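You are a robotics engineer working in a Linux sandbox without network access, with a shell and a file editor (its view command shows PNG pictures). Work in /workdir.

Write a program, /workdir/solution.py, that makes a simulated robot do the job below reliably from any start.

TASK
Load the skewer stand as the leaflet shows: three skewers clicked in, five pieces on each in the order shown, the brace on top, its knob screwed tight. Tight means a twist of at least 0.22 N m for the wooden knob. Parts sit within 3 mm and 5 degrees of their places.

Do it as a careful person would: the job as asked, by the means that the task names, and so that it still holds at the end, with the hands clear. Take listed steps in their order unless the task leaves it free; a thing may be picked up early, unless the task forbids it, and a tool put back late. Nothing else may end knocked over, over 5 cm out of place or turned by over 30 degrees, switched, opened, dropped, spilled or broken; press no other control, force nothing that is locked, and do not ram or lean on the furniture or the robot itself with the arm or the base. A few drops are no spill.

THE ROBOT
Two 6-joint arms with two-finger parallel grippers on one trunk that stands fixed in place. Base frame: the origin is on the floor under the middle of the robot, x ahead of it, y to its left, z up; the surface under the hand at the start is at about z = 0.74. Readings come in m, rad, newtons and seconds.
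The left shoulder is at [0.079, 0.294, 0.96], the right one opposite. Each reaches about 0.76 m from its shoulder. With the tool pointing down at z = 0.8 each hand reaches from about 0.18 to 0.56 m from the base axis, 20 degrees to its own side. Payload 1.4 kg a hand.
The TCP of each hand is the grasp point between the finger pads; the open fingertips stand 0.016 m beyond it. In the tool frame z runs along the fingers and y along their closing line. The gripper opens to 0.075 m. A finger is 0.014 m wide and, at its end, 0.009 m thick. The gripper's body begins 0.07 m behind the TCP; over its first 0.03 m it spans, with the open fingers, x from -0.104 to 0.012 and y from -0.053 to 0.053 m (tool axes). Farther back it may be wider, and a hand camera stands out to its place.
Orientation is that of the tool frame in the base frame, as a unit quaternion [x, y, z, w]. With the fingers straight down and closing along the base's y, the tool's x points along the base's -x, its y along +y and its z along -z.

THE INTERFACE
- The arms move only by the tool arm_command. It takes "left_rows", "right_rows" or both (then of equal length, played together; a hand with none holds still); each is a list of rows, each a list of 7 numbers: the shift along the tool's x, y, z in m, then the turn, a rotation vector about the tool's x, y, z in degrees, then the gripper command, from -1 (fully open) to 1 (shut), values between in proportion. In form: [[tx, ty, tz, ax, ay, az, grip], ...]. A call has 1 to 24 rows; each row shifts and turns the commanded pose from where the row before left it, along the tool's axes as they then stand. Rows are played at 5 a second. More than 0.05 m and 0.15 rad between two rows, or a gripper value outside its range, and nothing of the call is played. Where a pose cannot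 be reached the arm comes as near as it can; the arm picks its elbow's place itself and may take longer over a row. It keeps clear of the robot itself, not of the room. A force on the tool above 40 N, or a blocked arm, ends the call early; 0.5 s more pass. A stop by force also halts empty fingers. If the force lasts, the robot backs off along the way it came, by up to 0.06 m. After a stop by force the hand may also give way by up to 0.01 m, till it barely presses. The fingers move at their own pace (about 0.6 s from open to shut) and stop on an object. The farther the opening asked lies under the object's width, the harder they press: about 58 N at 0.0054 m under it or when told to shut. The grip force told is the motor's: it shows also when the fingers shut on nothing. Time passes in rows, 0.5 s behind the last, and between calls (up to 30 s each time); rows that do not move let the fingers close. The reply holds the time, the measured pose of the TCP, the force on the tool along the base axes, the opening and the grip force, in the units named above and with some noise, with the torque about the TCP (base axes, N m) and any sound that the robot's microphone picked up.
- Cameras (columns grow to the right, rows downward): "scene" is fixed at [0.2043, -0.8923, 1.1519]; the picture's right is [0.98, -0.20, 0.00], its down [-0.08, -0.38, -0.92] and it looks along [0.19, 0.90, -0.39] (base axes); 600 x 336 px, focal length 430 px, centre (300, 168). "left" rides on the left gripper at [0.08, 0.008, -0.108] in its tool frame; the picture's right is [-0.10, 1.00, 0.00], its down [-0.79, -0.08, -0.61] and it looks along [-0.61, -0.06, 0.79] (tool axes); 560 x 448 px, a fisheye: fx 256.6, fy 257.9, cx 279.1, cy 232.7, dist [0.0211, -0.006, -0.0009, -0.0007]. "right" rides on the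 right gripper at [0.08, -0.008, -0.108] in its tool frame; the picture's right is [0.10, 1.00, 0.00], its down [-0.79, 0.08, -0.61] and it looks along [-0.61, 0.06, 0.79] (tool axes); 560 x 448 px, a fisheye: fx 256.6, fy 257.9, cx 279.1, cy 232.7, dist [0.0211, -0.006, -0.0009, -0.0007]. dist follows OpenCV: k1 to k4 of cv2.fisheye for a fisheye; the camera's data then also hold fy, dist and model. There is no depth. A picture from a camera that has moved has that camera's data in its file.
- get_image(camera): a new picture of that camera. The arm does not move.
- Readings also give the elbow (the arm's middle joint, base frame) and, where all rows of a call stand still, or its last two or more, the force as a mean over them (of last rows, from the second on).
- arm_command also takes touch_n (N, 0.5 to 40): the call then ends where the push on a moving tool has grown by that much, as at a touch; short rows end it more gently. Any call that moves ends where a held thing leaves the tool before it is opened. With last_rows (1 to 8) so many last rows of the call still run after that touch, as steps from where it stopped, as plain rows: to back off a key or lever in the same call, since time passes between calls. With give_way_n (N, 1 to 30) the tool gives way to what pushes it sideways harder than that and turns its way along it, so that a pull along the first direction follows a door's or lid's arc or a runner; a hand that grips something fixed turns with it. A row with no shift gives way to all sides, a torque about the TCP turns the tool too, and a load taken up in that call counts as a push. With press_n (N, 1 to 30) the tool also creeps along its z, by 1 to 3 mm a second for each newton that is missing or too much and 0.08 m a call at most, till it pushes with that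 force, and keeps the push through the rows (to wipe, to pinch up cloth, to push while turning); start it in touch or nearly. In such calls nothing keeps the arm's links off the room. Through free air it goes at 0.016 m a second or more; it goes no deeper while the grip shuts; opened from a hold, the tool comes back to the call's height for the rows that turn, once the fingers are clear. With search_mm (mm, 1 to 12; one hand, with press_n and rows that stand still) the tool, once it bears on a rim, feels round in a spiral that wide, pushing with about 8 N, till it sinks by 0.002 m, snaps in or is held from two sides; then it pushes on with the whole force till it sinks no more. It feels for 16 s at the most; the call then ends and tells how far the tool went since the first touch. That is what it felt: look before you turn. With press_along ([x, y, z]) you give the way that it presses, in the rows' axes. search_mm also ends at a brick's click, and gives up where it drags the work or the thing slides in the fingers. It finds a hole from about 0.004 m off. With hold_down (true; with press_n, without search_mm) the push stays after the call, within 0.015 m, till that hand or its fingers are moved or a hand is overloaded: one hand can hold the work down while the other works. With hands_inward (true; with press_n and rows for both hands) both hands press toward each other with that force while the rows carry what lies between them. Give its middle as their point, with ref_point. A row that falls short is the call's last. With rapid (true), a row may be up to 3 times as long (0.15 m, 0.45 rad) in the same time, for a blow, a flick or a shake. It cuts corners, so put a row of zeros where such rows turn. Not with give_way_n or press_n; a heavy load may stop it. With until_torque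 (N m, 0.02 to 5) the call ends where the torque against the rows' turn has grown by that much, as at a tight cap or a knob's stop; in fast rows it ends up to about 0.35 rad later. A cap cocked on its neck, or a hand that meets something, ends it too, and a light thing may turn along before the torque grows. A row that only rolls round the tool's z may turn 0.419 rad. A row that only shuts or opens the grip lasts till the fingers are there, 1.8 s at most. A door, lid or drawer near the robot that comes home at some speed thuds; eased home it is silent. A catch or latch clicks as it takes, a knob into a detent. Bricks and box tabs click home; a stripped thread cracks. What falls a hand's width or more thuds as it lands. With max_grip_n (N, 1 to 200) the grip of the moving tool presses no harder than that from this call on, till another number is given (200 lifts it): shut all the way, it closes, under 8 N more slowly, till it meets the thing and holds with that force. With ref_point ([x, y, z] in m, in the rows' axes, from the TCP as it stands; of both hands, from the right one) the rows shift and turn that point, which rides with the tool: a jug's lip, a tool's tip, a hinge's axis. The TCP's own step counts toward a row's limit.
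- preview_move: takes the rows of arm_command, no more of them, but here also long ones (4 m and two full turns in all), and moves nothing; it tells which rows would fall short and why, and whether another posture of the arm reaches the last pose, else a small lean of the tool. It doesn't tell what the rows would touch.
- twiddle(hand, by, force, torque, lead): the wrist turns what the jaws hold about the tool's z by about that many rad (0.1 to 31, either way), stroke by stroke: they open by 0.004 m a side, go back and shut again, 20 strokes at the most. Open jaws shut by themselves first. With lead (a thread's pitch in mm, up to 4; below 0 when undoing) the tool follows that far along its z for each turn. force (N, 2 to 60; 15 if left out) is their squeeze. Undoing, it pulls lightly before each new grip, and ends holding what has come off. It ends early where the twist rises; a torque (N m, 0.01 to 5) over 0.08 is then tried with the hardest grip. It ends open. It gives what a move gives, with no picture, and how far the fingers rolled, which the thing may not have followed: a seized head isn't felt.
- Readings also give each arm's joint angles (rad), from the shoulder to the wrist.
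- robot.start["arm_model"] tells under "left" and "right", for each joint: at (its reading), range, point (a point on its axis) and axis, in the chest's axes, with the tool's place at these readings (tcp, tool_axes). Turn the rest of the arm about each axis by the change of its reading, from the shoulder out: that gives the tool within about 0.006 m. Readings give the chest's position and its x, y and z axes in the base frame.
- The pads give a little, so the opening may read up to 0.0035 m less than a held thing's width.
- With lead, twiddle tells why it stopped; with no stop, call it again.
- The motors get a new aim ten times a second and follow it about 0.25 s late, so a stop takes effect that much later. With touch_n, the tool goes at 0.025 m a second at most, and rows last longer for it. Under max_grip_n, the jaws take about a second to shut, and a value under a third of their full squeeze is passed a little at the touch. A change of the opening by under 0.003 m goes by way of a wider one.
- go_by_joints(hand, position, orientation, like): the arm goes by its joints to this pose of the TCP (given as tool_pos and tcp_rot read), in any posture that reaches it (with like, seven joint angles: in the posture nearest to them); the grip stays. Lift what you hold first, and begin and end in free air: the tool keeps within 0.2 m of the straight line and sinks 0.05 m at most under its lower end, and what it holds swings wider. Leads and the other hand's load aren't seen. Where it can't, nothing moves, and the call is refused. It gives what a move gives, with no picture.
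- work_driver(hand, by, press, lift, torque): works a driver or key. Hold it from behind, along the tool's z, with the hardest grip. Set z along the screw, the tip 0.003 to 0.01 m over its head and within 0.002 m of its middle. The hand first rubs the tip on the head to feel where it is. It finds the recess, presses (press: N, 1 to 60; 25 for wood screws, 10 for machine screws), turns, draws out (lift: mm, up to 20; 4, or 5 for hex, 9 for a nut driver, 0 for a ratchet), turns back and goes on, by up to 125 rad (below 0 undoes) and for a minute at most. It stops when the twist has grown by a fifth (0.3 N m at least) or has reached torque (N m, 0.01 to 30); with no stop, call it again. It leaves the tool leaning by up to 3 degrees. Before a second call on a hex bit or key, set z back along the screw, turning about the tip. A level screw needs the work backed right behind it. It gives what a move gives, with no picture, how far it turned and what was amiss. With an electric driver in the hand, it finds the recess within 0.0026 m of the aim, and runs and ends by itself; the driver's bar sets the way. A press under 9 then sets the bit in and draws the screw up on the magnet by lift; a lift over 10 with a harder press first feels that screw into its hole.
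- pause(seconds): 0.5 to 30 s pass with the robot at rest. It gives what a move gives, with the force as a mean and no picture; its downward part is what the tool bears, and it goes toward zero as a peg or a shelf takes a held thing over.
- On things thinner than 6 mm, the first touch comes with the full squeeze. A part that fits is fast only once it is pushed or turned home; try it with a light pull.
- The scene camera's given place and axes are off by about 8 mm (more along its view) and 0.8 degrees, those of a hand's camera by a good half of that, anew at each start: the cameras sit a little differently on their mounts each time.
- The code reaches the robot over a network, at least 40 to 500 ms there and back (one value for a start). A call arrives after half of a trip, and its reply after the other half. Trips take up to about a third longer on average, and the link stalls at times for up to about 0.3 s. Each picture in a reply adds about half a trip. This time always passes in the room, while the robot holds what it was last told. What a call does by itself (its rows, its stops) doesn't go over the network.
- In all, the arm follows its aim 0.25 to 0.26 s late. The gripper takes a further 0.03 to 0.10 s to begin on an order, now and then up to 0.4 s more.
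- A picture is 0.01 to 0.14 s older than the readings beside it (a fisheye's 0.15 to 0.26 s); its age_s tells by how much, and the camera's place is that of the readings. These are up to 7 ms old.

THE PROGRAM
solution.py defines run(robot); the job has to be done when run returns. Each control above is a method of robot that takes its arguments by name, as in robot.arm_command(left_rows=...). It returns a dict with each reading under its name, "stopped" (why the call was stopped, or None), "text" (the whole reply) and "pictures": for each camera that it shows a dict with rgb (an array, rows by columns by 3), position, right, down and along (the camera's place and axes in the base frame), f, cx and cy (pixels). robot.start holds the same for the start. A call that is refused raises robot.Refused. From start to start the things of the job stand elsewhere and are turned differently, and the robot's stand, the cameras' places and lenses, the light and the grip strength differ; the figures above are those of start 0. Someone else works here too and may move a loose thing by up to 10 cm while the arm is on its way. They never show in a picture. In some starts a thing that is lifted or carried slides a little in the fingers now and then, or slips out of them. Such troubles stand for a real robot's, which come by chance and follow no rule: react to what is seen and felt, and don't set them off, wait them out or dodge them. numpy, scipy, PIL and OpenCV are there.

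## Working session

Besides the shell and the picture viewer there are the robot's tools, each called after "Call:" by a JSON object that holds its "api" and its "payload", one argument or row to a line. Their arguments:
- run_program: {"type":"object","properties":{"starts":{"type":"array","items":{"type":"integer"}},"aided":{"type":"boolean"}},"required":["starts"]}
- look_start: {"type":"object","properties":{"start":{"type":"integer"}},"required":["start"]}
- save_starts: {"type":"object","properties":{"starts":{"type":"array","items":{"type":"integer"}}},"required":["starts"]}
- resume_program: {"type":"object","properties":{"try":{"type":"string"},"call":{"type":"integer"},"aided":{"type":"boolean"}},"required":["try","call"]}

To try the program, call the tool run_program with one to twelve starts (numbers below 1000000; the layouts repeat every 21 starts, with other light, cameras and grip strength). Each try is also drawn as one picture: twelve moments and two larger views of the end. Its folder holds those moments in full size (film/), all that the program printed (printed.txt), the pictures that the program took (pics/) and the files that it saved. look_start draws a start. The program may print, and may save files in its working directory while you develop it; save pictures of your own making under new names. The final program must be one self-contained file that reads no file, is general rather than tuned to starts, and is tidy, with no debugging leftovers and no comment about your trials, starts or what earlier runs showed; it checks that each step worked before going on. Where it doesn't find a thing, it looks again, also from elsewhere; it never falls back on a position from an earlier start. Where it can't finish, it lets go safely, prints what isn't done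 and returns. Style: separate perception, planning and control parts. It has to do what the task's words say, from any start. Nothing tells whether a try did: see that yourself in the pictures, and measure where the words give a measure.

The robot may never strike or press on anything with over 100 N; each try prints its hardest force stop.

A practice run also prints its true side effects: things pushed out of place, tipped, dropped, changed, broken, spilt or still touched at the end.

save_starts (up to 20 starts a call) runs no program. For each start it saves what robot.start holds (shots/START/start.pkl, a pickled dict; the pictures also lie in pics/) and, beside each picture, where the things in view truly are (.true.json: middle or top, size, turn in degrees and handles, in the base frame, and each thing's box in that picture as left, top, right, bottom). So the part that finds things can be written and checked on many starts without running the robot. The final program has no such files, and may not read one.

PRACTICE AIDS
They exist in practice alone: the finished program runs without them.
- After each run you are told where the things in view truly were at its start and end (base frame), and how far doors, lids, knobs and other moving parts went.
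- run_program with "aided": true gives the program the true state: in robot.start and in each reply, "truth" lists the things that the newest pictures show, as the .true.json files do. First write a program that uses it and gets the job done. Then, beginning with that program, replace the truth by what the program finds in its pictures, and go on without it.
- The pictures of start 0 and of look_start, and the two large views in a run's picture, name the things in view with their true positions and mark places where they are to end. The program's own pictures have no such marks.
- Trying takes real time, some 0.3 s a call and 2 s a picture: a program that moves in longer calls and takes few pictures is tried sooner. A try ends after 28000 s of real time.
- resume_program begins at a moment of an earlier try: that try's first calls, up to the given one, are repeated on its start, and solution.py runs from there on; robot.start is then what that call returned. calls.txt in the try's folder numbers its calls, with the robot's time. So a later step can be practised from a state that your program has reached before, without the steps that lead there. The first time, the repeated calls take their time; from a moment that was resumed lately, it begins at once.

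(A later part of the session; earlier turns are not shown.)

```bash
cd /workdir/dev; cat m5_plan.py m6_arm.py m7_job.py
```

```text
# ======================================================================================
# Planning
# ======================================================================================

ANCHOR = np.array([0, 0, 10 * MM])
HOVER = 50 * MM
LIFT = 30 * MM
SLACK = 14 * MM


def hand_spheres(gap):
    """Spheres (x, y, z, radius) in the tool frame that enclose the fingers, the gripper and its camera."""
    rows = [(11.5, 4.5, -2.5, 2.5, 2), (4, 4.5, -10, 2.5, 3), (-5, 5, -18, 2, 3), (-16, 7, -28, 0, 3),
            (-30, 9, -46, -2, 4), (-46, 12, -66, -5, 4), (-60, 13, -88, -5, 5)]
    fingers = [(x, side * (gap / 2 / MM + r), z, r)
               for z, r, *span in rows for x in np.linspace(*span) for side in (-1, 1)]
    body = [(x, y, -82, 12) for x in np.linspace(-92, 0, 6) for y in np.linspace(-41, 41, 6)]
    back = [(x, y, -105, 20) for x in (-80, -44, -8) for y in (-30, 0, 30)] + [(-44, 0, -140, 40)]
    camera = [(87, 0, -117, 26), (55, 0, -118, 18), (25, 0, -115, 18)]
    return np.array(fingers + body + back + camera) * MM


def carried_spheres(kind, held):
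    return np.c_[held.points(kind.pucks[:, :3]), np.hypot(*kind.pucks[:, 3:].T)]


def upright_pucks(kind, pose):
    """Upright cylinders (x, y, z, radius, half height) that enclose a thing at pose."""
    radius, half = kind.pucks[:, 3:].T
    rise, lean = abs(pose.axis[2]), norm(pose.axis[:2])
    return np.c_[pose.points(kind.pucks[:, :3]), np.hypot(radius, half * lean), half * rise + radius * lean]


class Obstacles:
    """What the arm has to keep clear of: the table and the boards below, and everything that stands on them."""

    def __init__(self, scene, without=None):
        stand = np.array([(0, 0, 9, 108, 9), (0, 0, 91, 5, 91), (0, 0, 152, 10, 3)]
                         + [(*at[:2] / MM, 13, 10.5, 13) for at in SOCKETS]) * MM
        pucks = [np.c_[scene.stand.points(stand[:, :3]), stand[:, 3:]]]
        pucks += [upright_pucks(thing.kind, thing.pose) for thing in scene.loose if thing is not without]
        pucks += [upright_pucks(thing.kind, scene.stand @ thing.pose) for thing in scene.fitted]
        self.pucks = np.vstack(pucks)
        self.boards = [(pose, np.r_[np.array(BOARD_SIZES[name]) * MM / 2, BOARD]) for name, pose in scene.boards.items()]
        slope = about(1, -55 * DEG)
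        self.boxes = [(Pose([0, 0, 0.4]), (0.165, 0.42, 0.4)), (Pose([0, 0, 1.0]), (0.11, 0.2, 0.4)),
                      (scene.leaflet @ Pose(slope @ [0.15, 0, -0.05], slope), (0.15, 0.215, 0.05)),
                      (scene.boards["wood"] @ Pose([0.1025, 0, 0.02]), (0.017, 0.082, 0.011))]
        if not scene.brace_on_peg():
            self.boxes.append((scene.boards["wood"] @ PEG, (0.012, 0.012, 0.02)))

    @staticmethod
    def _from_boxes(boxes, points):
        outside = np.array([abs((points - pose.p) @ pose.R) - half for pose, half in boxes])
        return (norm(np.maximum(outside, 0)) + np.minimum(outside.max(-1), 0)).min(0)

    def gaps(self, centres, radii):
        """For each set of spheres, its least distance from the floor and from everything else."""
        floor = np.minimum(centres[..., 2] - TABLE, self._from_boxes(self.boards, centres))
        rest = self._from_boxes(self.boxes, centres)
        x, y, z = np.moveaxis(centres, -1, 0).astype(np.float32)
        low, high = centres.reshape(-1, 3).min(0) - 0.09, centres.reshape(-1, 3).max(0) + 0.09
        extent = self.pucks[:, [3, 3, 4]]
        near = np.all((self.pucks[:, :3] + extent > low) & (self.pucks[:, :3] - extent < high), 1)
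        for px, py, pz, radius, half in self.pucks[near].astype(np.float32):
            out, over = np.sqrt((x - px) ** 2 + (y - py) ** 2) - radius, abs(z - pz) - half
            rest = np.minimum(rest, np.where((out > 0) & (over > 0), np.sqrt(out ** 2 + over ** 2), np.maximum(out, over)))
        return (floor - radii).min(-1), (rest - radii).min(-1)

    def arm_gaps(self, kin, q, spheres):
        centres = np.concatenate([kin.true_pose(q).points(spheres[:, :3]), kin.forearm(q)], -2)
        return self.gaps(centres, np.r_[spheres[:, 3], [0.042] * 4])


def via_postures(kin, ends):
    """Postures that a route may pass through: the ends, lifted and drawn in, and a scatter between them."""
    tools = kin.true_pose(ends)
    inward = unit((kin.base - tools.p) * [1, 1, 0])
    shifts = np.array([rise * UP + back * inward for rise in (0.02, 0.05, 0.1, 0.16, 0.23) for back in (0, 0.05, 0.12)])
    lifted, room = kin.readings_for(tools[None].shifted(shifts))
    chance = np.random.default_rng(0)
    blend = np.clip(chance.uniform(-0.3, 1.3, (250, 1)), 0, 1)
    scatter = ends[0] + blend * (ends[1] - ends[0]) + chance.normal([0, -0.2, -0.1, 0, 0, 0], [0.2, 0.25, 0.3, 0.3, 0.1, 0.1], (250, 6))
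    usable = (kin.inverse(kin.forward(scatter))[1] > 0.1) & (kin.forward(scatter).axis[:, 2] < -0.2)
    return np.vstack([ends, lifted[room > 0.05], scatter[usable]])


def route(kin, start, goal, obstacles, spheres, margin):
    """Postures by which the arm gets from start to goal, or None. Away from the ends it keeps the margin."""
    ends = np.array([start, goal])
    tight, places = np.minimum(*obstacles.arm_gaps(kin, ends, spheres)) - 2 * MM, kin.true_pose(ends).p

    def free(q):
        away = norm(kin.true_pose(q).p[:, None] - places)
        return np.minimum(*obstacles.arm_gaps(kin, q, spheres)) > np.minimum((tight + 9 * margin * away).min(1), margin)

    nodes = via_postures(kin, ends)
    nodes = nodes[free(nodes) | (np.arange(len(nodes)) < 2)]
    points = kin.true_pose(nodes).p
    lengths = 0.05 + norm(points[:, None] - points) + 0.1 * abs(nodes[:, None] - nodes).max(-1)
    checked = set()
    for _ in range(250):
        before = dijkstra(lengths, indices=1, return_predecessors=True)[1]
        way = [0]
        while way[-1] > 1 or len(way) == 1:
            way.append(before[way[-1]])
        if way[-1] < 0:
            break
        for a, b in zip(way, way[1:]):
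            if (a, b) not in checked and not free(np.linspace(nodes[a], nodes[b], int(lengths[a, b] / 0.015))).all():
                lengths[a, b] = lengths[b, a] = np.inf
                break
            checked.add((a, b))
        else:
            return nodes[way[1:]]
    return None


def strain(kin, obstacles, stops, spheres):
    """What it costs to pass through tool poses (the last array dimension); infinite where it can't be done."""
    q, room = kin.readings_for(stops)
    room = room.min(-1)
    cost = np.full(room.shape, np.inf)
    within = room > 0.05
    if within.any():
        floor, rest = (gap.min(-1) for gap in obstacles.arm_gaps(kin, q[within], spheres))
        cost[within] = np.where((floor > 1 * MM) & (rest > 1.5 * MM), 0, np.inf) + (
            ramp(room[within], 0.4, 0.05) ** 2 + 0.3 * ramp(floor, 0.008, 0) + 3 * ramp(rest, 0.012, 0) ** 2
            + 0.05 * np.sum((q[within][:, 0, 4:] - Kinematics.SQUARE[4:]) ** 2, -1))
    return cost


def spins(period):
    """Turns about a thing's axis that leave it looking the same."""
    return Pose(np.zeros(3), about(2, np.arange(0, 2 * np.pi - 0.01, period or 15 * DEG)))


def holds(kind, tilts):
    """Tool poses in a thing's own frame that grip it, and a cost for each."""
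    sector = np.arange(0, 120, 15) if kind is BRACE else [0]
    tilt, tip, azimuth = (a.ravel() for a in np.meshgrid(np.array(tilts) * DEG, kind.tips, np.array(sector) * DEG))
    R = leaning(azimuth, tilt)
    height = tip + 6 * MM * np.cos(tilt) + 7 * MM * abs(np.sin(tilt))
    return Pose(height[:, None] * UP - R @ ANCHOR, R), (tilt / (50 * DEG)) ** 2 + 20 * (tip - kind.tips.min())


def backed_off(tool, distance):
    return tool.shifted(-distance * tool.axis)


def cheapest(poses, costs):
    """For each hold (the first array dimension), the pose that costs least, and its cost."""
    rows = np.arange(len(costs))
    best = (rows, *np.unravel_index(costs.reshape(len(rows), -1).argmin(1), costs.shape[1:]))
    return poses[best], costs[best]


def picking(kin, obstacles, thing, hold):
    """For each hold, the best tool pose that takes the thing so, and its cost."""
    grasps = (thing.pose @ spins(thing.kind.symmetry))[None] @ hold[:, None]
    stops = backed_off(grasps[..., None], np.array([0, 0.4, 1, 0])[:, None] * HOVER).shifted(np.outer([0, 0, 0, LIFT], UP))
    return cheapest(grasps, strain(kin, obstacles, stops, hand_spheres(thing.kind.width + SLACK)))


# Where a thing is to go. It comes straight down through the heights in rises; from the one with
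# the index needed on, it may be let go. symmetry is the turn about its axis that makes no difference.
Goal = collections.namedtuple("Goal", "pose rises needed symmetry")


def placing(kin, obstacles, kind, hold, goal):
    """For each hold, the best tool pose in which to let go of the thing at its goal, and its cost."""
    stops = ((goal.pose @ spins(goal.symmetry))[None] @ hold[:, None])[..., None].shifted(np.outer(goal.rises, UP))
    costs = np.maximum.accumulate(strain(kin, obstacles, stops[..., None], hand_spheres(kind.width + SLACK)), -1)
    return cheapest(stops[..., goal.needed:], (costs + 15 * np.array(goal.rises))[..., goal.needed:])


def socket_goal(scene, socket):
    return Goal(scene.stand @ Pose(SOCKETS[socket] + COLLAR_TOP * UP), (0.035, 0.015, 0), 2, 0)


def skewer_goal(scene, socket, kind):
    base = scene.stack_top(socket)
    free = COLLAR_TOP + SKEWER_LENGTH - base
    on = free - kind.height - 8 * MM
    rises = [free + 0.014, free - 0.01, *np.linspace(on, max(on - 0.06, 4 * MM), 5)]
    return Goal(scene.stand @ Pose(SOCKETS[socket] + (base + kind.height / 2) * UP), rises, 2, 0)


def brace_goal(scene):
    return Goal(scene.stand @ Pose(SHOULDER_TOP * UP), (0.04, 0.02, 0), 2, BRACE.symmetry)


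def knob_goal(scene):
    return Goal(scene.stand @ Pose((STUD_TOP + 25 * MM) * UP), (0.012, -0.012), 1, 0)


TILTS = (-30, -20, -10, 0, 10, 18, 25, 32, 38, 44, 50)
Transfer = collections.namedtuple("Transfer", "cost side thing grasp goal")


def best_transfer(kins, scene, things, goals):
    """The first step of the cheapest way to bring things to goals, each with one hand and one grip, or None."""
    kind, options = things[0].kind, {}
    hold, awkward = holds(kind, TILTS)
    for side, kin in kins.items():
        picks = [picking(kin, Obstacles(scene, thing), thing, hold) for thing in things]
        usable = np.any([np.isfinite(cost) for _, cost in picks], 0)
        for key, goal in goals.items() if usable.any() else ():
            place = np.full(len(usable), np.inf)
            place[usable] = placing(kin, Obstacles(scene), kind, hold[usable], goal)[1]
            for thing, (grasps, pick) in zip(things, picks):
                total = awkward + pick + place
                if total.min() < options.get((thing, key), [np.inf])[0]:
                    options[thing, key] = Transfer(total.min(), side, thing, grasps[total.argmin()], key)
    slots = [*goals, *[None] * (len(things) - len(goals))]
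    plans = [[options[pair] for pair in zip(things, order) if pair in options] for order in itertools.permutations(slots)]
    plan = min(plans, key=lambda plan: sum(step.cost - 20 for step in plan))
    return min(plan, key=lambda step: step.cost, default=None)
# ======================================================================================
# Control
# ======================================================================================

class Arm:
    """Drives one arm along joint paths, making up for the friction in its joints."""

    DEAD_BAND = np.array([5, 11, 11, 7, 7, 6]) * 1e-3
    WIDEST = 0.075

    def __init__(self, robot, side, readings):
        self.robot, self.side, self.readings = robot, side, readings
        self.kin = Kinematics(readings["arm_model"][side], np.array(readings["chest position"], float))
        self.lead, self.doubt = np.zeros(6), np.zeros(6)
        self.opening = self.WIDEST

    def read(self, name):
        return np.array(self.readings[f"{self.side}_{name}"], float)

    @property
    def q(self):
        return self.read("joint angles")[self.kin.joints]

    @property
    def gap(self):
        return float(self.read("finger_gap"))

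    def call(self, control, **arguments):
        reply = getattr(self.robot, control)(**arguments)
        self.readings.update(reply)
        return reply

    def send(self, steps, **options):
        """Plays steps (shift and turn in the tool's axes) with the present opening."""
        grip = float(np.clip(1 - 2 * self.opening / self.WIDEST, -1, 1))
        rows = [[*map(float, step[:3]), *map(float, step[3:] / DEG), grip] for step in np.atleast_2d(steps)]
        return self.call("arm_command", **{self.side + "_rows": rows}, **options)

    def jaws(self, opening, **options):
        self.opening = opening
        return self.send(np.zeros(6), **options)

    def paced(self, path, stride):
        """The path cut into rows of at most stride, with a gentle start and end."""
        dense = np.vstack([np.linspace(a, b, 8, endpoint=False) for a, b in zip(path, path[1:])] + [path[-1]])
        tool = self.kin.forward(dense)
        swing = norm(turn_vector(np.swapaxes(tool.R[:-1], 1, 2) @ tool.R[1:]))
        cost = np.r_[0, np.cumsum(np.maximum(norm(np.diff(tool.p, axis=0)) / stride, swing / 0.12) + 1e-9)]
        count = int(np.ceil(cost[-1] + 1.2)) if cost[-1] > 0.3 else 1
        pace = np.ones(count)
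        pace[0], pace[-1] = 0.5, 0.3
        at = np.cumsum(pace) / pace.sum() * cost[-1]
        return np.stack([np.interp(at, cost, joint) for joint in dense.T], 1)

    def follow(self, goals, **options):
        """Takes the joint readings through goals, one a row; returns why it was stopped, or None.

        A joint moves only once its aim leads it by the dead band, so the aims run ahead of the goals.
        The aim can't be read: lead is an estimate of it, and doubt the variance of that estimate.
        """
        for part in np.array_split(goals, -(-len(goals) // 23)):
            before = self.q
            aims, at, lead = [before + self.lead], before, self.lead
            short = abs(part[-1] - before) < 0.02
            for goal in part:
                way = np.sign(goal - at) * (abs(goal - at) > 1e-3)
                lead = np.where(way, way * np.maximum(0.9 * self.DEAD_BAND, way * lead * short), lead)
                at = np.where(way, goal, at)
                aims.append(at + lead)
            aimed = self.kin.forward(np.array(aims + aims[-1:]))
            steps = aimed[:-1].inverse() @ aimed[1:]
            stopped = self.send(np.hstack([steps.p, turn_vector(steps.R)]), **options)["stopped"]
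            if stopped:
                line = np.vstack([np.linspace(a, b, 20) for a, b in zip(aimed.p, aimed.p[1:])])
                here = self.kin.forward(self.q)
                self.lead = self.kin.inverse(Pose(line[norm(line - here.p).argmin()], here.R))[0] - self.q
                self.doubt[:] = 0.01 ** 2
                return stopped
            self.lead = aims[-1] - self.q
            surprise = (lead - self.lead) * (abs(self.q - before) > 0.03)
            self.doubt = np.maximum(self.doubt + 0.001 ** 2, surprise ** 2 - 0.007 ** 2)
            gain = self.doubt / (self.doubt + 0.004 ** 2) * (surprise != 0)
            self.lead, self.doubt = self.lead + gain * surprise, self.doubt * (1 - gain)
        return None


class Hand(Arm):
    """An arm with its camera and its load, moved in terms of true tool poses."""

    def __init__(self, robot, side, readings):
        super().__init__(robot, side, readings)
        tool = Pose(self.read("tool_pos"), Rotation.from_quat(self.read("tcp_rot")).as_matrix())
        self.mount = tool.inverse() @ camera_pose(readings["pictures"][side])
        self.load = None

    @property
    def tool(self):
        return self.kin.true_pose(self.q)

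    def look(self):
        picture = self.robot.get_image(camera=self.side)["pictures"][self.side]
        return View(picture, self.kin, self.q, self.mount, self.gap)

    def spheres(self):
        if self.load is None:
            return hand_spheres(max(self.gap, self.opening))
        return np.vstack([hand_spheres(self.gap), carried_spheres(self.load.kind, self.load.pose)])

    def through(self, postures, stride=0.04):
        legs = zip([self.q, *postures], postures)
        return self.follow(np.vstack([self.paced(np.array(leg), stride) for leg in legs]))

    def line(self, goal, stride=0.015, **options):
        """Moves the tool straight to goal."""
        fractions = np.linspace(0, 1, 2 + int(norm(goal.p - self.tool.p) / 0.01))[1:]
        path = np.vstack([self.q, self.kin.readings_for(self.tool.toward(goal, fractions))[0]])
        return self.follow(self.paced(path, stride), **options)

    def nudge(self, point, shift, twist=0.0):
        """Moves a point of the tool frame sideways by a little, with the wrist alone, which is the most exact."""
        tools = self.kin.true_pose(self.q + np.vstack([np.zeros(6), np.eye(6)[3:] * 1e-4]))
        moved = np.c_[tools.point(point)[:, :2], turn_vector(tools.R @ tools.R[0].T)[:, 2]]
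        slope = (moved[1:] - moved[0]).T * 1e4
        return self.follow(np.array([self.q + np.r_[0, 0, 0, np.linalg.solve(slope, [*shift[:2], twist])]]))
# ======================================================================================
# The job
# ======================================================================================

SURVEY = [("left", 0.28, 0.26, 1.0, -10, 0), ("right", 0.30, -0.40, 0.99, 0, 0), ("right", 0.44, -0.34, 0.98, 20, 12),
          ("right", 0.42, -0.12, 0.99, 45, 15), ("right", 0.30, -0.17, 1.0, 15, 0), ("right", 0.27, -0.27, 0.90, 35, 10),
          ("right", 0.27, -0.42, 0.99, -15, 0), ("left", 0.46, 0.22, 0.98, -10, 15), ("left", 0.48, 0.20, 0.87, -30, 25),
          ("left", 0.31, 0.14, 0.87, -40, 12), ("left", 0.30, 0.10, 0.99, -40, 10), ("left", 0.40, 0.0, 0.99, -45, 22)]


def lookout(scene, side):
    """Where an idle hand waits, with its camera on the stand."""
    toward = np.array(-72.0 if side == "left" else 72.0) * DEG
    return Pose(scene.stand.p - 0.29 * heading(toward) + 0.27 * UP, leaning(toward, 28 * DEG))


class Setback(Exception):
    """A step that didn't work and has to be begun anew."""


class Job:
    def __init__(self, robot):
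        readings = dict(robot.start)
        self.robot = robot
        self.hands = {side: Hand(robot, side, readings) for side in ("left", "right")}
        self.kins = {side: hand.kin for side, hand in self.hands.items()}
        self.scene = None

    def survey(self):
        views = []
        for side, *place, azimuth, tilt in SURVEY:
            hand = self.hands[side]
            hand.through([hand.kin.inverse(Pose(place, leaning(azimuth * DEG, tilt * DEG)))[0]])
            views.append(hand.look())
        for hand in self.hands.values():
            own = [view for view in views if view.kin is hand.kin]
            hand.mount = fit_mount(own)
            for view in own:
                view.remount(hand.mount)
        self.scene = scene = Scene(views, *calibrate(views))
        scene.loose += find_skewers(views, scene.boards["wood"]) + [find_brace(views)]
        scene.look_for(views, PIECES)
        scene.look_for(views, [KNOB])

    def travel(self, hand, goal):
        for other in self.hands.values():
            if other is not hand and norm(other.tool.p - lookout(self.scene, other.side).p) > 0.03:
                self.move(other, lookout(self.scene, other.side))
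        self.move(hand, goal)

    def move(self, hand, goal):
        for margin in (0.028, 0.016, 0.008):
            way = route(hand.kin, hand.q, hand.kin.readings_for(goal)[0], Obstacles(self.scene), hand.spheres(), margin)
            if way is not None:
                break
        else:
            raise Setback("no free way")
        stopped = hand.through(way, 1.5 * margin)
        if stopped:
            raise Setback(stopped)

    def pick(self, transfer):
        hand, thing, kind = self.hands[transfer.side], transfer.thing, transfer.thing.kind
        hold = thing.pose.inverse() @ transfer.grasp
        hand.opening = kind.width + SLACK
        self.travel(hand, backed_off(transfer.grasp, HOVER))
        self.robot.tag = 'hover ' + kind.name
        view = hand.look()
        fit = fit_pose([view], kind.parts, thing.pose, (0.005, 1.5 * MM, 0.5 * DEG, 5 * DEG), (8, 4, 2))
        print('hover', kind.name, hand.side, 'x', fit.x[:3] / MM, fit.x[3:] / DEG, 'agree %.2f' % fit.agreement)
        thing.pose = fit.pose
        grasp = thing.pose @ hold
        print(hand.line(grasp), 'err', (hand.tool.p - grasp.p) / MM)
        self.robot.tag = 'at ' + kind.name
        view = hand.look()
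        r = hand.jaws(0, max_grip_n=200 if kind not in PIECES else 15)
        print('gap', hand.gap, hand.read('grip_force'), r['stopped'])
        hand.load = Thing(kind, hand.tool.inverse() @ thing.pose)
        hand.load.taken = hand.load.pose
        self.scene.loose.remove(thing)
        print(hand.line(hand.tool.shifted(LIFT * UP)), 'force', hand.read('contact_force'))
        self.robot.tag = 'lifted ' + kind.name
        view = hand.look()
        return hand

    def in_hand(self, hand, view):
        kind, held = hand.load.kind, hand.load.taken
        grip = Pose(ANCHOR)
        spread = [2 * MM, 3 * MM, (0.3 if kind is SKEWER else 1.5) * MM, 3 * DEG, 3 * DEG, 3 * DEG]
        fit = Fit([view], kind.parts, lambda x: view.tool @ grip.nudged(x) @ grip.inverse() @ held, spread, (8, 4, 2))
        print('  in hand', fit.x[:3] / MM, fit.x[3:] / DEG, 'agree %.2f' % fit.agreement)
        hand.load.pose = view.tool.inverse() @ fit.pose

    def see_stand(self, view):
        fit = fit_pose([view], RIM_PARTS + SOCKET_PARTS, self.scene.stand, (4 * MM, 2 * MM, 0.3 * DEG, 1 * DEG), (6, 3, 2))
        print('  stand', fit.x[:3] / MM, fit.x[3:] / DEG, 'agree %.2f' % fit.agreement)
        return fit.pose

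    def align(self, hand, goal, point):
        """Brings the load over its goal; returns the tool pose in which to let go."""
        kind = hand.load.kind
        release, cost = placing(hand.kin, Obstacles(self.scene), kind, hand.load.pose.inverse()[None], goal)
        release = release[0]
        low = (release @ hand.load.pose).p[2] - goal.pose.p[2]
        hover = release.shifted((goal.rises[0] - low) * UP)
        self.travel(hand, hover)
        local = self.scene.stand.inverse() @ goal.pose
        for i in range(3):
            self.robot.tag = 'over ' + kind.name
            view = hand.look()
            self.robot.tag = 'watch ' + kind.name
            if kind is not SKEWER: [h for h in self.hands.values() if h is not hand][0].look()
            self.in_hand(hand, view)
            target = self.see_stand(view) @ local
            miss = target.p - (hand.tool @ hand.load.pose).point(point)
            T = self.robot.log[-1][2].get('truth')
            if T and kind in PIECES + [BRACE]:
                st = np.array([t['centre'] for t in T if 'stand' in t['name']][0])
                want = st + self.scene.stand.R @ local.p
                got = min((np.array(t['centre']) for t in T if kind.name in t['name']), key=lambda c: norm(c - hand.tool.p))
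                print('  seen miss', miss / MM)
                if kind in PIECES: miss = want - got
            print('  miss', miss / MM, 'low', low, 'cost', cost, 'axis', (hand.tool @ hand.load.pose).axis)
            if norm(miss[:2]) < 1.3 * MM:
                break
            hand.nudge(hand.load.pose.point(point), miss)
        return hand.tool.shifted((target.p[2] - (hand.tool @ hand.load.pose).p[2] + low) * UP)
```

```bash
cd /workdir/dev; cat rec.py e6.py build.sh off.py lib.py u.py sh.py dims.py t16.py t19.py; ls /workdir /workdir/runs 2>/dev/null
```

```text
# ---- development only ----
import pickle, time, glob as _glob, os as _os
KINDS_ = {k.name: k for k in PIECES + [SKEWER, BRACE, KNOB]}
def _enc(o):
    if isinstance(o, Pose): return ('@pose', o.p.copy(), o.R.copy())
    if isinstance(o, Kind): return ('@kind', o.name)
    if isinstance(o, Thing): return ('@thing', {k: _enc(v) for k, v in o.__dict__.items()})
    if isinstance(o, list): return [_enc(v) for v in o]
    if isinstance(o, dict): return {k: _enc(v) for k, v in o.items()}
    if isinstance(o, np.ndarray): return o.copy()
    return o
def _dec(o):
    if isinstance(o, tuple) and o and isinstance(o[0], str):
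        if o[0] == '@pose': return Pose(o[1], o[2])
        if o[0] == '@kind': return KINDS_[o[1]]
        if o[0] == '@thing':
            t = Thing.__new__(Thing); t.__dict__ = _dec(o[1]); return t
    if isinstance(o, list): return [_dec(v) for v in o]
    if isinstance(o, dict): return {k: _dec(v) for k, v in o.items()}
    return o
def snapshot(job):
    return dict(scene=job.scene and _enc(job.scene.__dict__),
                hands={s: _enc({**{k: v for k, v in h.__dict__.items() if k not in ('robot', 'readings', 'kin')}, 'error': h.kin.error, 'q': h.q, 'gap': h.gap}) for s, h in job.hands.items()})
def restore(job, snap):
    job.scene = Scene.__new__(Scene); job.scene.__dict__ = _dec(snap['scene'])
    for s, h in job.hands.items():
        d = _dec(snap['hands'][s]); h.kin.error = d.pop('error'); d.pop('q'); d.pop('gap'); h.__dict__.update(d); h.doubt=h.doubt if np.ndim(h.doubt) else np.zeros(6)
class Rec:
    def __init__(s, robot):
        s._r=robot; s.start=robot.start; s.Refused=robot.Refused; s.log=[('start',{},robot.start)]; s.tag=''; s.n=0; s.job=None
    def __getattr__(s,n):
        f=getattr(s._r,n)
        def g(**k):
            s.n+=1
            snap=s.job and snapshot(s.job)
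            r=f(**k); s.log.append((n,dict(k,tag=s.tag,snap=snap),r)); return r
        return g
    def save(s):
        s.log.append(('end',dict(snap=s.job and snapshot(s.job)),{}))
        pickle.dump(s.log,open('log.pkl','wb'))
def resumed(robot, folder, call):
    """A job in the state it had after the given call of an earlier try."""
    log=pickle.load(open('/workdir/runs/%s/log.pkl'%folder,'rb'))
    now=robot.start; robot.start=log[0][2]; job=Job(robot); readings=job.hands['left'].readings
    for n,k,r in log[1:call+1]:
        if 'clock' in r: readings.update(r)
    restore(job,log[call+1][1]['snap']); robot.log=log[:call+1]; robot.n=call; robot.job=job
    return job
_follow=Arm.follow
def _logged(self,goals,**o):
    a=(self.q,self.lead.copy(),self.doubt.copy());r=_follow(self,goals,**o)
    self.robot.log[-1][1]['follow']=(self.side,*a,goals,self.q,self.lead.copy());return r
Arm.follow=_logged
np.set_printoptions(suppress=True,precision=2,linewidth=200)
def run(robot):
    robot=Rec(robot)
    try: main(robot)
    finally: robot.save()
def say(hand,r):
    print('   ', r if not isinstance(r,dict) else [l[:60] for l in r['text'].split('\n') if not l.startswith(('left_','right_','chest','left j','right j'))], 'z %.1f'%((hand.tool.p[2]-TABLE)/MM),'F',hand.read('contact_force'),'gap %.1f'%(hand.gap/MM),'call',hand.robot.n)
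def main(robot):
    job=Job(robot);robot.job=job
    job.survey();S=job.scene;print('survey done',robot.n,[(t.kind.name,t.pose.p.round(3).tolist()) for t in S.loose])
    for k in PIECES:
        for t in S.of_kind(k)[3:]: S.loose.remove(t)
    goals={i:socket_goal(S,i) for i in range(3)}
    while goals:
        tr=best_transfer({'right':job.kins['right']},S,S.of_kind(SKEWER),goals);print(tr.cost,tr.goal,tr.grasp.axis)
        hand=job.pick(tr)
        rel=job.align(hand,goals.pop(tr.goal),np.array([0,0,-0.015]))
        print('release z',(rel.p[2]-TABLE)/MM)
        robot.tag='down'
        r=hand.line(rel.shifted(-0.015*UP),touch_n=15);say(hand,hand.readings);hand.look()
        r=hand.jaws(0.02);say(hand,r);hand.load=None
        S.fitted.append(Thing(SKEWER,Pose(SOCKETS[tr.goal]+COLLAR_TOP*UP)))
        hand.line(backed_off(hand.tool,0.04));robot.tag='done skewer';hand.look()
    for kind in PIECES:
      goals={i:skewer_goal(S,i,kind) for i in range(3)}
      while goals and S.of_kind(kind):
        tr=best_transfer(job.kins,S,S.of_kind(kind),goals)
        if tr is None: break
        print(tr.cost,tr.goal,tr.grasp.axis)
        hand=job.pick(tr);g=goals.pop(tr.goal)
        rel=job.align(hand,g,np.array([0,0,-kind.height/2]));top=hand.tool
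        print('release z',(rel.p[2]-TABLE)/MM)
        robot.tag='down'
        r=hand.line(rel,touch_n=8);say(hand,hand.readings);hand.look()
        r=hand.jaws(kind.width+SLACK);say(hand,r);hand.load=None
        S.fitted.append(Thing(kind,S.stand.inverse()@g.pose))
        hand.line(top);robot.tag='done '+kind.name;hand.look()
    print('pieces done',robot.n)
#!/bin/bash
# build.sh [extra dev files...]: modules (+ recorder and extras) -> solution.py
cd /workdir/dev
if [ $# -gt 0 ]; then cat m[0-9]*.py rec.py "$@" > ../solution.py; else cat m[0-9]*.py > ../solution.py; fi
python -m py_compile ../solution.py && wc -l ../solution.py
# offline job from a log: job=offline(log, call)
from lib import *
exec(compile(open('/workdir/dev/rec.py').read(),'rec.py','exec'))
class Fake:
    def __init__(s,log): s.start=log[0][2]; s.tag=''
def offline(log,call):
    job=Job(Fake(log));readings=job.hands['left'].readings
    for n,k,r in log[1:call+1]:
        if 'clock' in r: readings.update(r)
    restore(job,log[call+1][1]['snap']);return job
def viewat(log,call):
    """job state just before picture call `call`, and its view"""
    job=offline(log,call-1);n,k,r=log[call];h=job.hands[k['camera']]
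    return job,h,View(r['pictures'][k['camera']],h.kin,h.q,h.mount,h.gap)
def tagged(log,word): return [i for i,(n,k,r) in enumerate(log) if n=='get_image' and k.get('tag','').startswith(word)]
np.set_printoptions(suppress=True,precision=3,linewidth=200)
import glob as _g
for _f in sorted(_g.glob('/workdir/dev/m[0-9]*.py')): exec(compile(open(_f).read(),_f,'exec'))
from u import *
import time
np.set_printoptions(suppress=True,precision=3,linewidth=200)
def setup(log):
    st=log[0][2];K={s:Kinematics(st['arm_model'][s],np.array(st['chest position'])) for s in ('left','right')};M={}
    for s in K:
        M[s]=Pose(st[s+'_tool_pos'],Rotation.from_quat(st[s+'_tcp_rot']).as_matrix()).inverse()@camera_pose(st['pictures'][s])
    return K,M
def mkview(p,K,M):
    s=p['side'];q=np.array(p['state'][s+'_joint angles'])[K[s].joints]
    v=View(p,K[s],q,M[s],p['state'][s+'_finger_gap']);v.side=s;v.tag=p.get('tag');v.truth=p.get('truth');return v
def draw(view, items, crop=None, k=2):
    im = cv2.resize(view.image.astype(np.uint8), None, fx=k, fy=k, interpolation=cv2.INTER_CUBIC)
    for uv, col in items:
        for u in np.atleast_2d(uv):
            if np.all(np.abs(u)<5000): cv2.circle(im, (int((u[0] + .5) * k), int((u[1] + .5) * k)), 1 if k>1 else 0, col, -1)
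    if crop is not None:
        x, y, r = [int(c * k) for c in crop]; im = cv2.getRectSubPix(im, (2 * r, 2 * r), (x, y))
    else: im=im[:350*k]
    return im
def overlay(v,pose,parts,reach=2):
    P,e,n,ok=trace(v,pose,parts,reach)
    return [(v.project(pose.points(P)),(0,255,255)),(e[ok],(255,0,0))]
def calibrated(log,n=99):
    K,M=setup(log);P=pics(log)
    for sd in K:
        V=[mkview(p,K,M) for p in P[:n] if p['side']==sd and p['state'][sd+'_finger_gap']>0.07]
        if V: M[sd]=fit_mount(V[:6])
    V=[mkview(p,K,M) for p in P[:n]]
    res=calibrate(V)
    return K,M,res,V+[mkview(p,K,M) for p in P[n:]]
import pickle,glob,cv2,numpy as np
def load(n,s=""):
    d=glob.glob('/workdir/runs/%03d_*%s'%(n,'start%s'%s if s!='' else ''))[0]
    return pickle.load(open(d+'/log.pkl','rb'))
def pics(log):
    out=[];st=dict(log[0][2])
    for n,k,r in log[1:]:
        if n=='get_image':
            p=dict(r['pictures'][k['camera']]);p['tag']=k.get('tag');p['side']=k['camera'];p['state']=dict(st);p['truth']=r.get('truth');out.append(p)
        elif 'clock' in r: st.update(r)
    return out
def sheet(ims,name,cols=3,labels=None,scale=1):
    ims=[np.ascontiguousarray(i[...,::-1]) for i in ims]
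    if scale!=1: ims=[cv2.resize(i,None,fx=scale,fy=scale,interpolation=cv2.INTER_CUBIC if scale>1 else cv2.INTER_AREA) for i in ims]
    H=max(i.shape[0] for i in ims);W=max(i.shape[1] for i in ims)
    ims=[cv2.copyMakeBorder(i,0,H-i.shape[0],0,W-i.shape[1],0) for i in ims]
    if labels:
        for i,l in zip(ims,labels): cv2.putText(i,str(l),(3,16),0,0.55,(0,255,255),1,cv2.LINE_AA)
    while len(ims)%cols: ims.append(ims[0]*0)
    cv2.imwrite(f'/workdir/v/{name}.png',np.vstack([np.hstack(ims[i:i+cols]) for i in range(0,len(ims),cols)]))
# sh.py run start first last [cols] [scale] [crop x0 y0 x1 y1]: contact sheet of the program's pictures
import sys
from u import *
r,s,a,b=map(int,sys.argv[1:5]);cols=int(sys.argv[5]) if len(sys.argv)>5 else 3;sc=float(sys.argv[6]) if len(sys.argv)>6 else 1
c=list(map(int,sys.argv[7:11])) if len(sys.argv)>7 else [0,0,560,345]
P=pics(load(r,s));print(len(P));I=list(range(len(P)))[a:b]
sheet([P[i]['rgb'][c[1]:c[3],c[0]:c[2]] for i in I],'a',cols,['%d %s'%(i,P[i]['tag']) for i in I],sc)
from off import *
def joint(items,mk,g0,sp,reaches=(3,2,2),verbose=True):
    """items: dicts(view,pose,spread(6),key); mk(g,item)->parts. per-item pose + shared dims."""
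    g=np.array(g0,float);g0=g.copy();sp=np.array(sp,float)
    for it in items: it['x']=np.zeros(6)
    for reach in reaches:
        H=np.diag(1/sp**2);b=(g-g0)/sp**2;allr=[];blocks=[]
        for it in items:
            v=it['view'];s6=np.array(it['spread']);pose=it['pose'].nudged(it['x']*s6);parts=mk(g,it)
            P,e,n,ok=trace(v,pose,parts,reach);P,e,n=P[ok],e[ok],n[ok]
            if len(P)<10: continue
            uv=v.project(pose.points(P));r=((uv-e)*n).sum(1)
            def res(g2):
                S=[silhouette(v,pose,p.body,1.0) for p in mk(g2,it)];U=np.vstack([s[1] for s in S]);N=np.vstack([s[2] for s in S])
                j=(norm(uv[:,None]-U[None])+3*norm(n[:,None]-N[None])).argmin(1);return ((U[j]-e)*N[j]).sum(1)
            Jg=np.stack([np.clip((res(g+d)-res(g-d))/0.5,-4,4) for d in np.eye(len(g))*0.25],1)
            Jx=np.stack([(((v.project(it['pose'].nudged((it['x']+d)*s6).points(P))-e)*n).sum(1)-r)*1e3 for d in np.eye(6)*1e-3],1)
            w=1/(1+(r/(reach/3))**2)/0.36
            A=Jx.T@(Jx*w[:,None])+np.eye(6);B=Jx.T@(Jg*w[:,None]);a=Jx.T@(w*r)+it['x']
            H=H+Jg.T@(Jg*w[:,None])-B.T@np.linalg.solve(A,B);b=b+Jg.T@(w*r)-B.T@np.linalg.solve(A,a);blocks.append((it,A,B,a));allr.append(r)
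        d=-np.linalg.solve(H,b);g=g+d
        for it,A,B,a in blocks: it['x']=it['x']-np.linalg.solve(A,a+B@d)
        if verbose: print(g.round(2),'med %.2f'%np.median(abs(np.concatenate(allr))),len(np.concatenate(allr)),flush=True)
    print('sd',np.sqrt(np.diag(np.linalg.inv(H))).round(2))
    return g
from off import *
import sys
log=load(int(sys.argv[1]),int(sys.argv[2]));a,b=int(sys.argv[3]),int(sys.argv[4])
for i,(n,k,r) in enumerate(log):
    if a<=i<=b and n!='get_image' and 'text' in r:
        extra=[l[:200] for l in r['text'].split('\n') if not l.startswith(('left_','right_','chest','left j','right j','clock'))]
        if 'follow' in k:
            s,q0,l0,d,g,q1,l1=k['follow'];print(i,s[0],k['tag'][:12].ljust(12),len(g),'q',q1.round(2),'want',((g[-1]-q0)*1e3).round().astype(int),'err',((q1-g[-1])*1e3).round().astype(int),'lead',(l1*1e3).round().astype(int),r[s+'_contact_force'],*extra)
        else: print(i,n,{x:y for x,y in k.items() if x not in('snap','left_rows','right_rows')},*extra)
# in-hand pieces against the truth
from dims import *
import pickle
log=load(12,0);items={}
for c in tagged(log,'over'):
    job,h,v=viewat(log,c);S=job.scene;kind=h.load.kind
    if kind not in PIECES: continue
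    T=log[c][2]['truth'];got=min((t for t in T if kind.name in t['name']),key=lambda t:norm(np.array(t['centre'])-h.tool.p))
    if norm(np.array(got['centre'])-h.tool.p)>0.04: continue
    st=np.array([t['centre'] for t in T if 'stand' in t['name']][0])*[1,1,0]+[0,0,TABLE]
    f=fit_pose([v],S.stand_parts(),S.stand,(4*MM,3*MM,0.5*DEG,1*DEG),(6,3,2,2))
    true=f.pose.point(np.array(got['centre'])-st)
    held=v.tool@h.load.taken
    d=v.tool.R.T@(true-held.p);ray=unit(v.tool.R.T@(true-v.pose.p))
    out=[]
    for sp in (1.5,5):
        g=Fit([v],kind.parts,lambda x:held.nudged(np.r_[v.tool.R@x[:3],v.tool.R@x[3:]]),[sp*MM,3*MM,sp*MM,3*DEG,3*DEG,3*DEG],(8,4,2,2));e=v.tool.R.T@(g.pose.p-true)
        out+=['along %.1f y %.1f up %.1f ag %.2f |'%(e@ray/MM,e[1]/MM,e@np.cross(ray,[0,1,0])/MM,g.agreement)]
    print(c,kind.name[:6].ljust(6),h.side[0],'tilt %2d'%(np.arccos(-h.tool.axis[2])/DEG),'st ag %.2f'%f.agreement,(f.doubt[:3]/MM).round(1),'taken err along %.1f'%(-d@ray/MM),*out,'gap %.1f'%(h.gap/MM),got['tilt'])
    items.setdefault(kind.name,[]).append(dict(view=v,pose=Pose(true,g.pose.R),spread=[0.4*MM]*3+[2*DEG]*3))
ims=[]
for k,its in items.items():
    kind=KINDS_[k]
    for it in its[::3][:3]:
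        v=it['view'];ims.append(draw(v,overlay(v,it['pose'],kind.parts),(*v.project(it['pose'].p),50),k=4))
sheet(ims,'a',5,scale=0.95)
/workdir:
__pycache__
dev
pics
runs
shots
solution.py
start0
tab.py
v

/workdir/runs:
002_start20
004_start0
005_start0
006_start0
006_start6
007_start0
007_start2
007_start7
008_start11
008_start14
009_start0
010_start0
011_start0
012_start0
012_start7
```

View /workdir/start0/pics/000_scene.png

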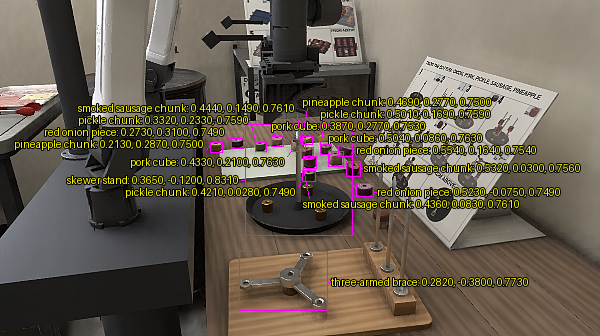

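```bash
cd /workdir; ls runs/012_start0 runs/012_start0/film | head -40; tail -5 runs/012_start0/calls.txt | cut -c1-200; cat shots/0/pics/*scene.true.json | head -c 2500; ls shots/0/pics
```

```text
runs/012_start0:
calls.txt
film
film.png
log.pkl
pics
printed.txt
solution.py

runs/012_start0/film:
00_0s.png
01_23s.png
02_70s.png
03_93s.png
04_122s.png
05_153s.png
06_201s.png
07_256s.png
08_322s.png
09_385s.png
10_478s.png
11_589s.png
331 582.7 s arm_command
332 583.1 s get_image
333 587.3 s arm_command
334 587.7 s get_image
335 588.3 s get_image
{"time_s": 0.0, "things": [{"name": "skewer stand", "centre": [0.365, -0.12, 0.831], "size": [0.216, 0.211, 0.182], "yaw": -90.0, "tilt": 0, "foot_top_z": [0.74, 0.922], "box": [245, 124, 352, 235]}, {"name": "three-armed brace", "centre": [0.282, -0.38, 0.773], "size": [0.131, 0.116, 0.014], "yaw": -94.0, "tilt": 0, "foot_top_z": [0.766, 0.78], "box": [239, 251, 327, 310]}, {"name": "red onion piece", "centre": [0.273, 0.31, 0.749], "size": [0.035, 0.035, 0.018], "yaw": -139.0, "tilt": 0, "foot_top_z": [0.74, 0.758], "box": [231, 138, 243, 148]}, {"name": "red onion piece", "centre": [0.554, 0.164, 0.754], "size": [0.035, 0.035, 0.018], "yaw": 95.0, "tilt": 20, "foot_top_z": [0.739, 0.769], "box": [338, 145, 352, 156]}, {"name": "red onion piece", "centre": [0.523, -0.075, 0.749], "size": [0.035, 0.035, 0.018], "yaw": 141.0, "tilt": 0, "foot_top_z": [0.74, 0.758], "box": [356, 183, 373, 196]}, {"name": "pork cube", "centre": [0.387, 0.277, 0.753], "size": [0.03, 0.03, 0.027], "yaw": -17.0, "tilt": 0, "foot_top_z": [0.74, 0.767], "box": [271, 136, 283, 146]}, {"name": "pork cube", "centre": [0.504, 0.086, 0.763], "size": [0.03, 0.03, 0.027], "yaw": -90.0, "tilt": 0, "foot_top_z": [0.75, 0.777], "box": [328, 151, 343, 166]}, {"name":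 "pork cube", "centre": [0.433, 0.21, 0.763], "size": [0.03, 0.03, 0.027], "yaw": -72.0, "tilt": 0, "foot_top_z": [0.75, 0.777], "box": [291, 139, 305, 151]}, {"name": "pickle chunk", "centre": [0.332, 0.233, 0.759], "size": [0.029, 0.029, 0.019], "yaw": 105.0, "tilt": 0, "foot_top_z": [0.75, 0.769], "box": [255, 142, 266, 151]}, {"name": "pickle chunk", "centre": [0.421, 0.028, 0.749], "size": [0.029, 0.029, 0.019], "yaw": 18.0, "tilt": 0, "foot_top_z": [0.74, 0.759], "box": [302, 170, 315, 181]}, {"name": "pickle chunk", "centre": [0.501, 0.169, 0.759], "size": [0.029, 0.029, 0.019], "yaw": -7.0, "tilt": 0, "foot_top_z": [0.75, 0.769], "box": [320, 144, 331, 154]}, {"name": "smoked sausage chunk", "centre": [0.532, 0.03, 0.756], "size": [0.031, 0.031, 0.023], "yaw": -173.0, "tilt": 21, "foot_top_z": [0.74, 0.773], "box": [346, 161, 360, 176]}, {"name": "smoked sausage chunk", "centre": [0.436, 0.083, 0.761], "size": [0.031, 0.031, 0.023], "yaw": 81.0, "tilt": 0, "foot_top_z": [0.75, 0.773], "box": [303, 156, 316, 168]}, {"name": "smoked sausage chunk", "centre": [0.444, 0.149, 0.761], "size": [0.031, 0.031, 0.023], "yaw": -100.0, "tilt": 0, "foot_top_z": [0.75, 0.773], "box": [301, 147, 313, 158]}, {"name": "pineapple chunk", 000_left.json
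000_left.png
000_left.true.json
000_right.json
000_right.png
000_right.true.json
000_scene.json
000_scene.png
000_scene.true.json
```

```bash
cd /workdir/dev; python sh.py 12 0 0 12 3 0.9
```

```text
161
```

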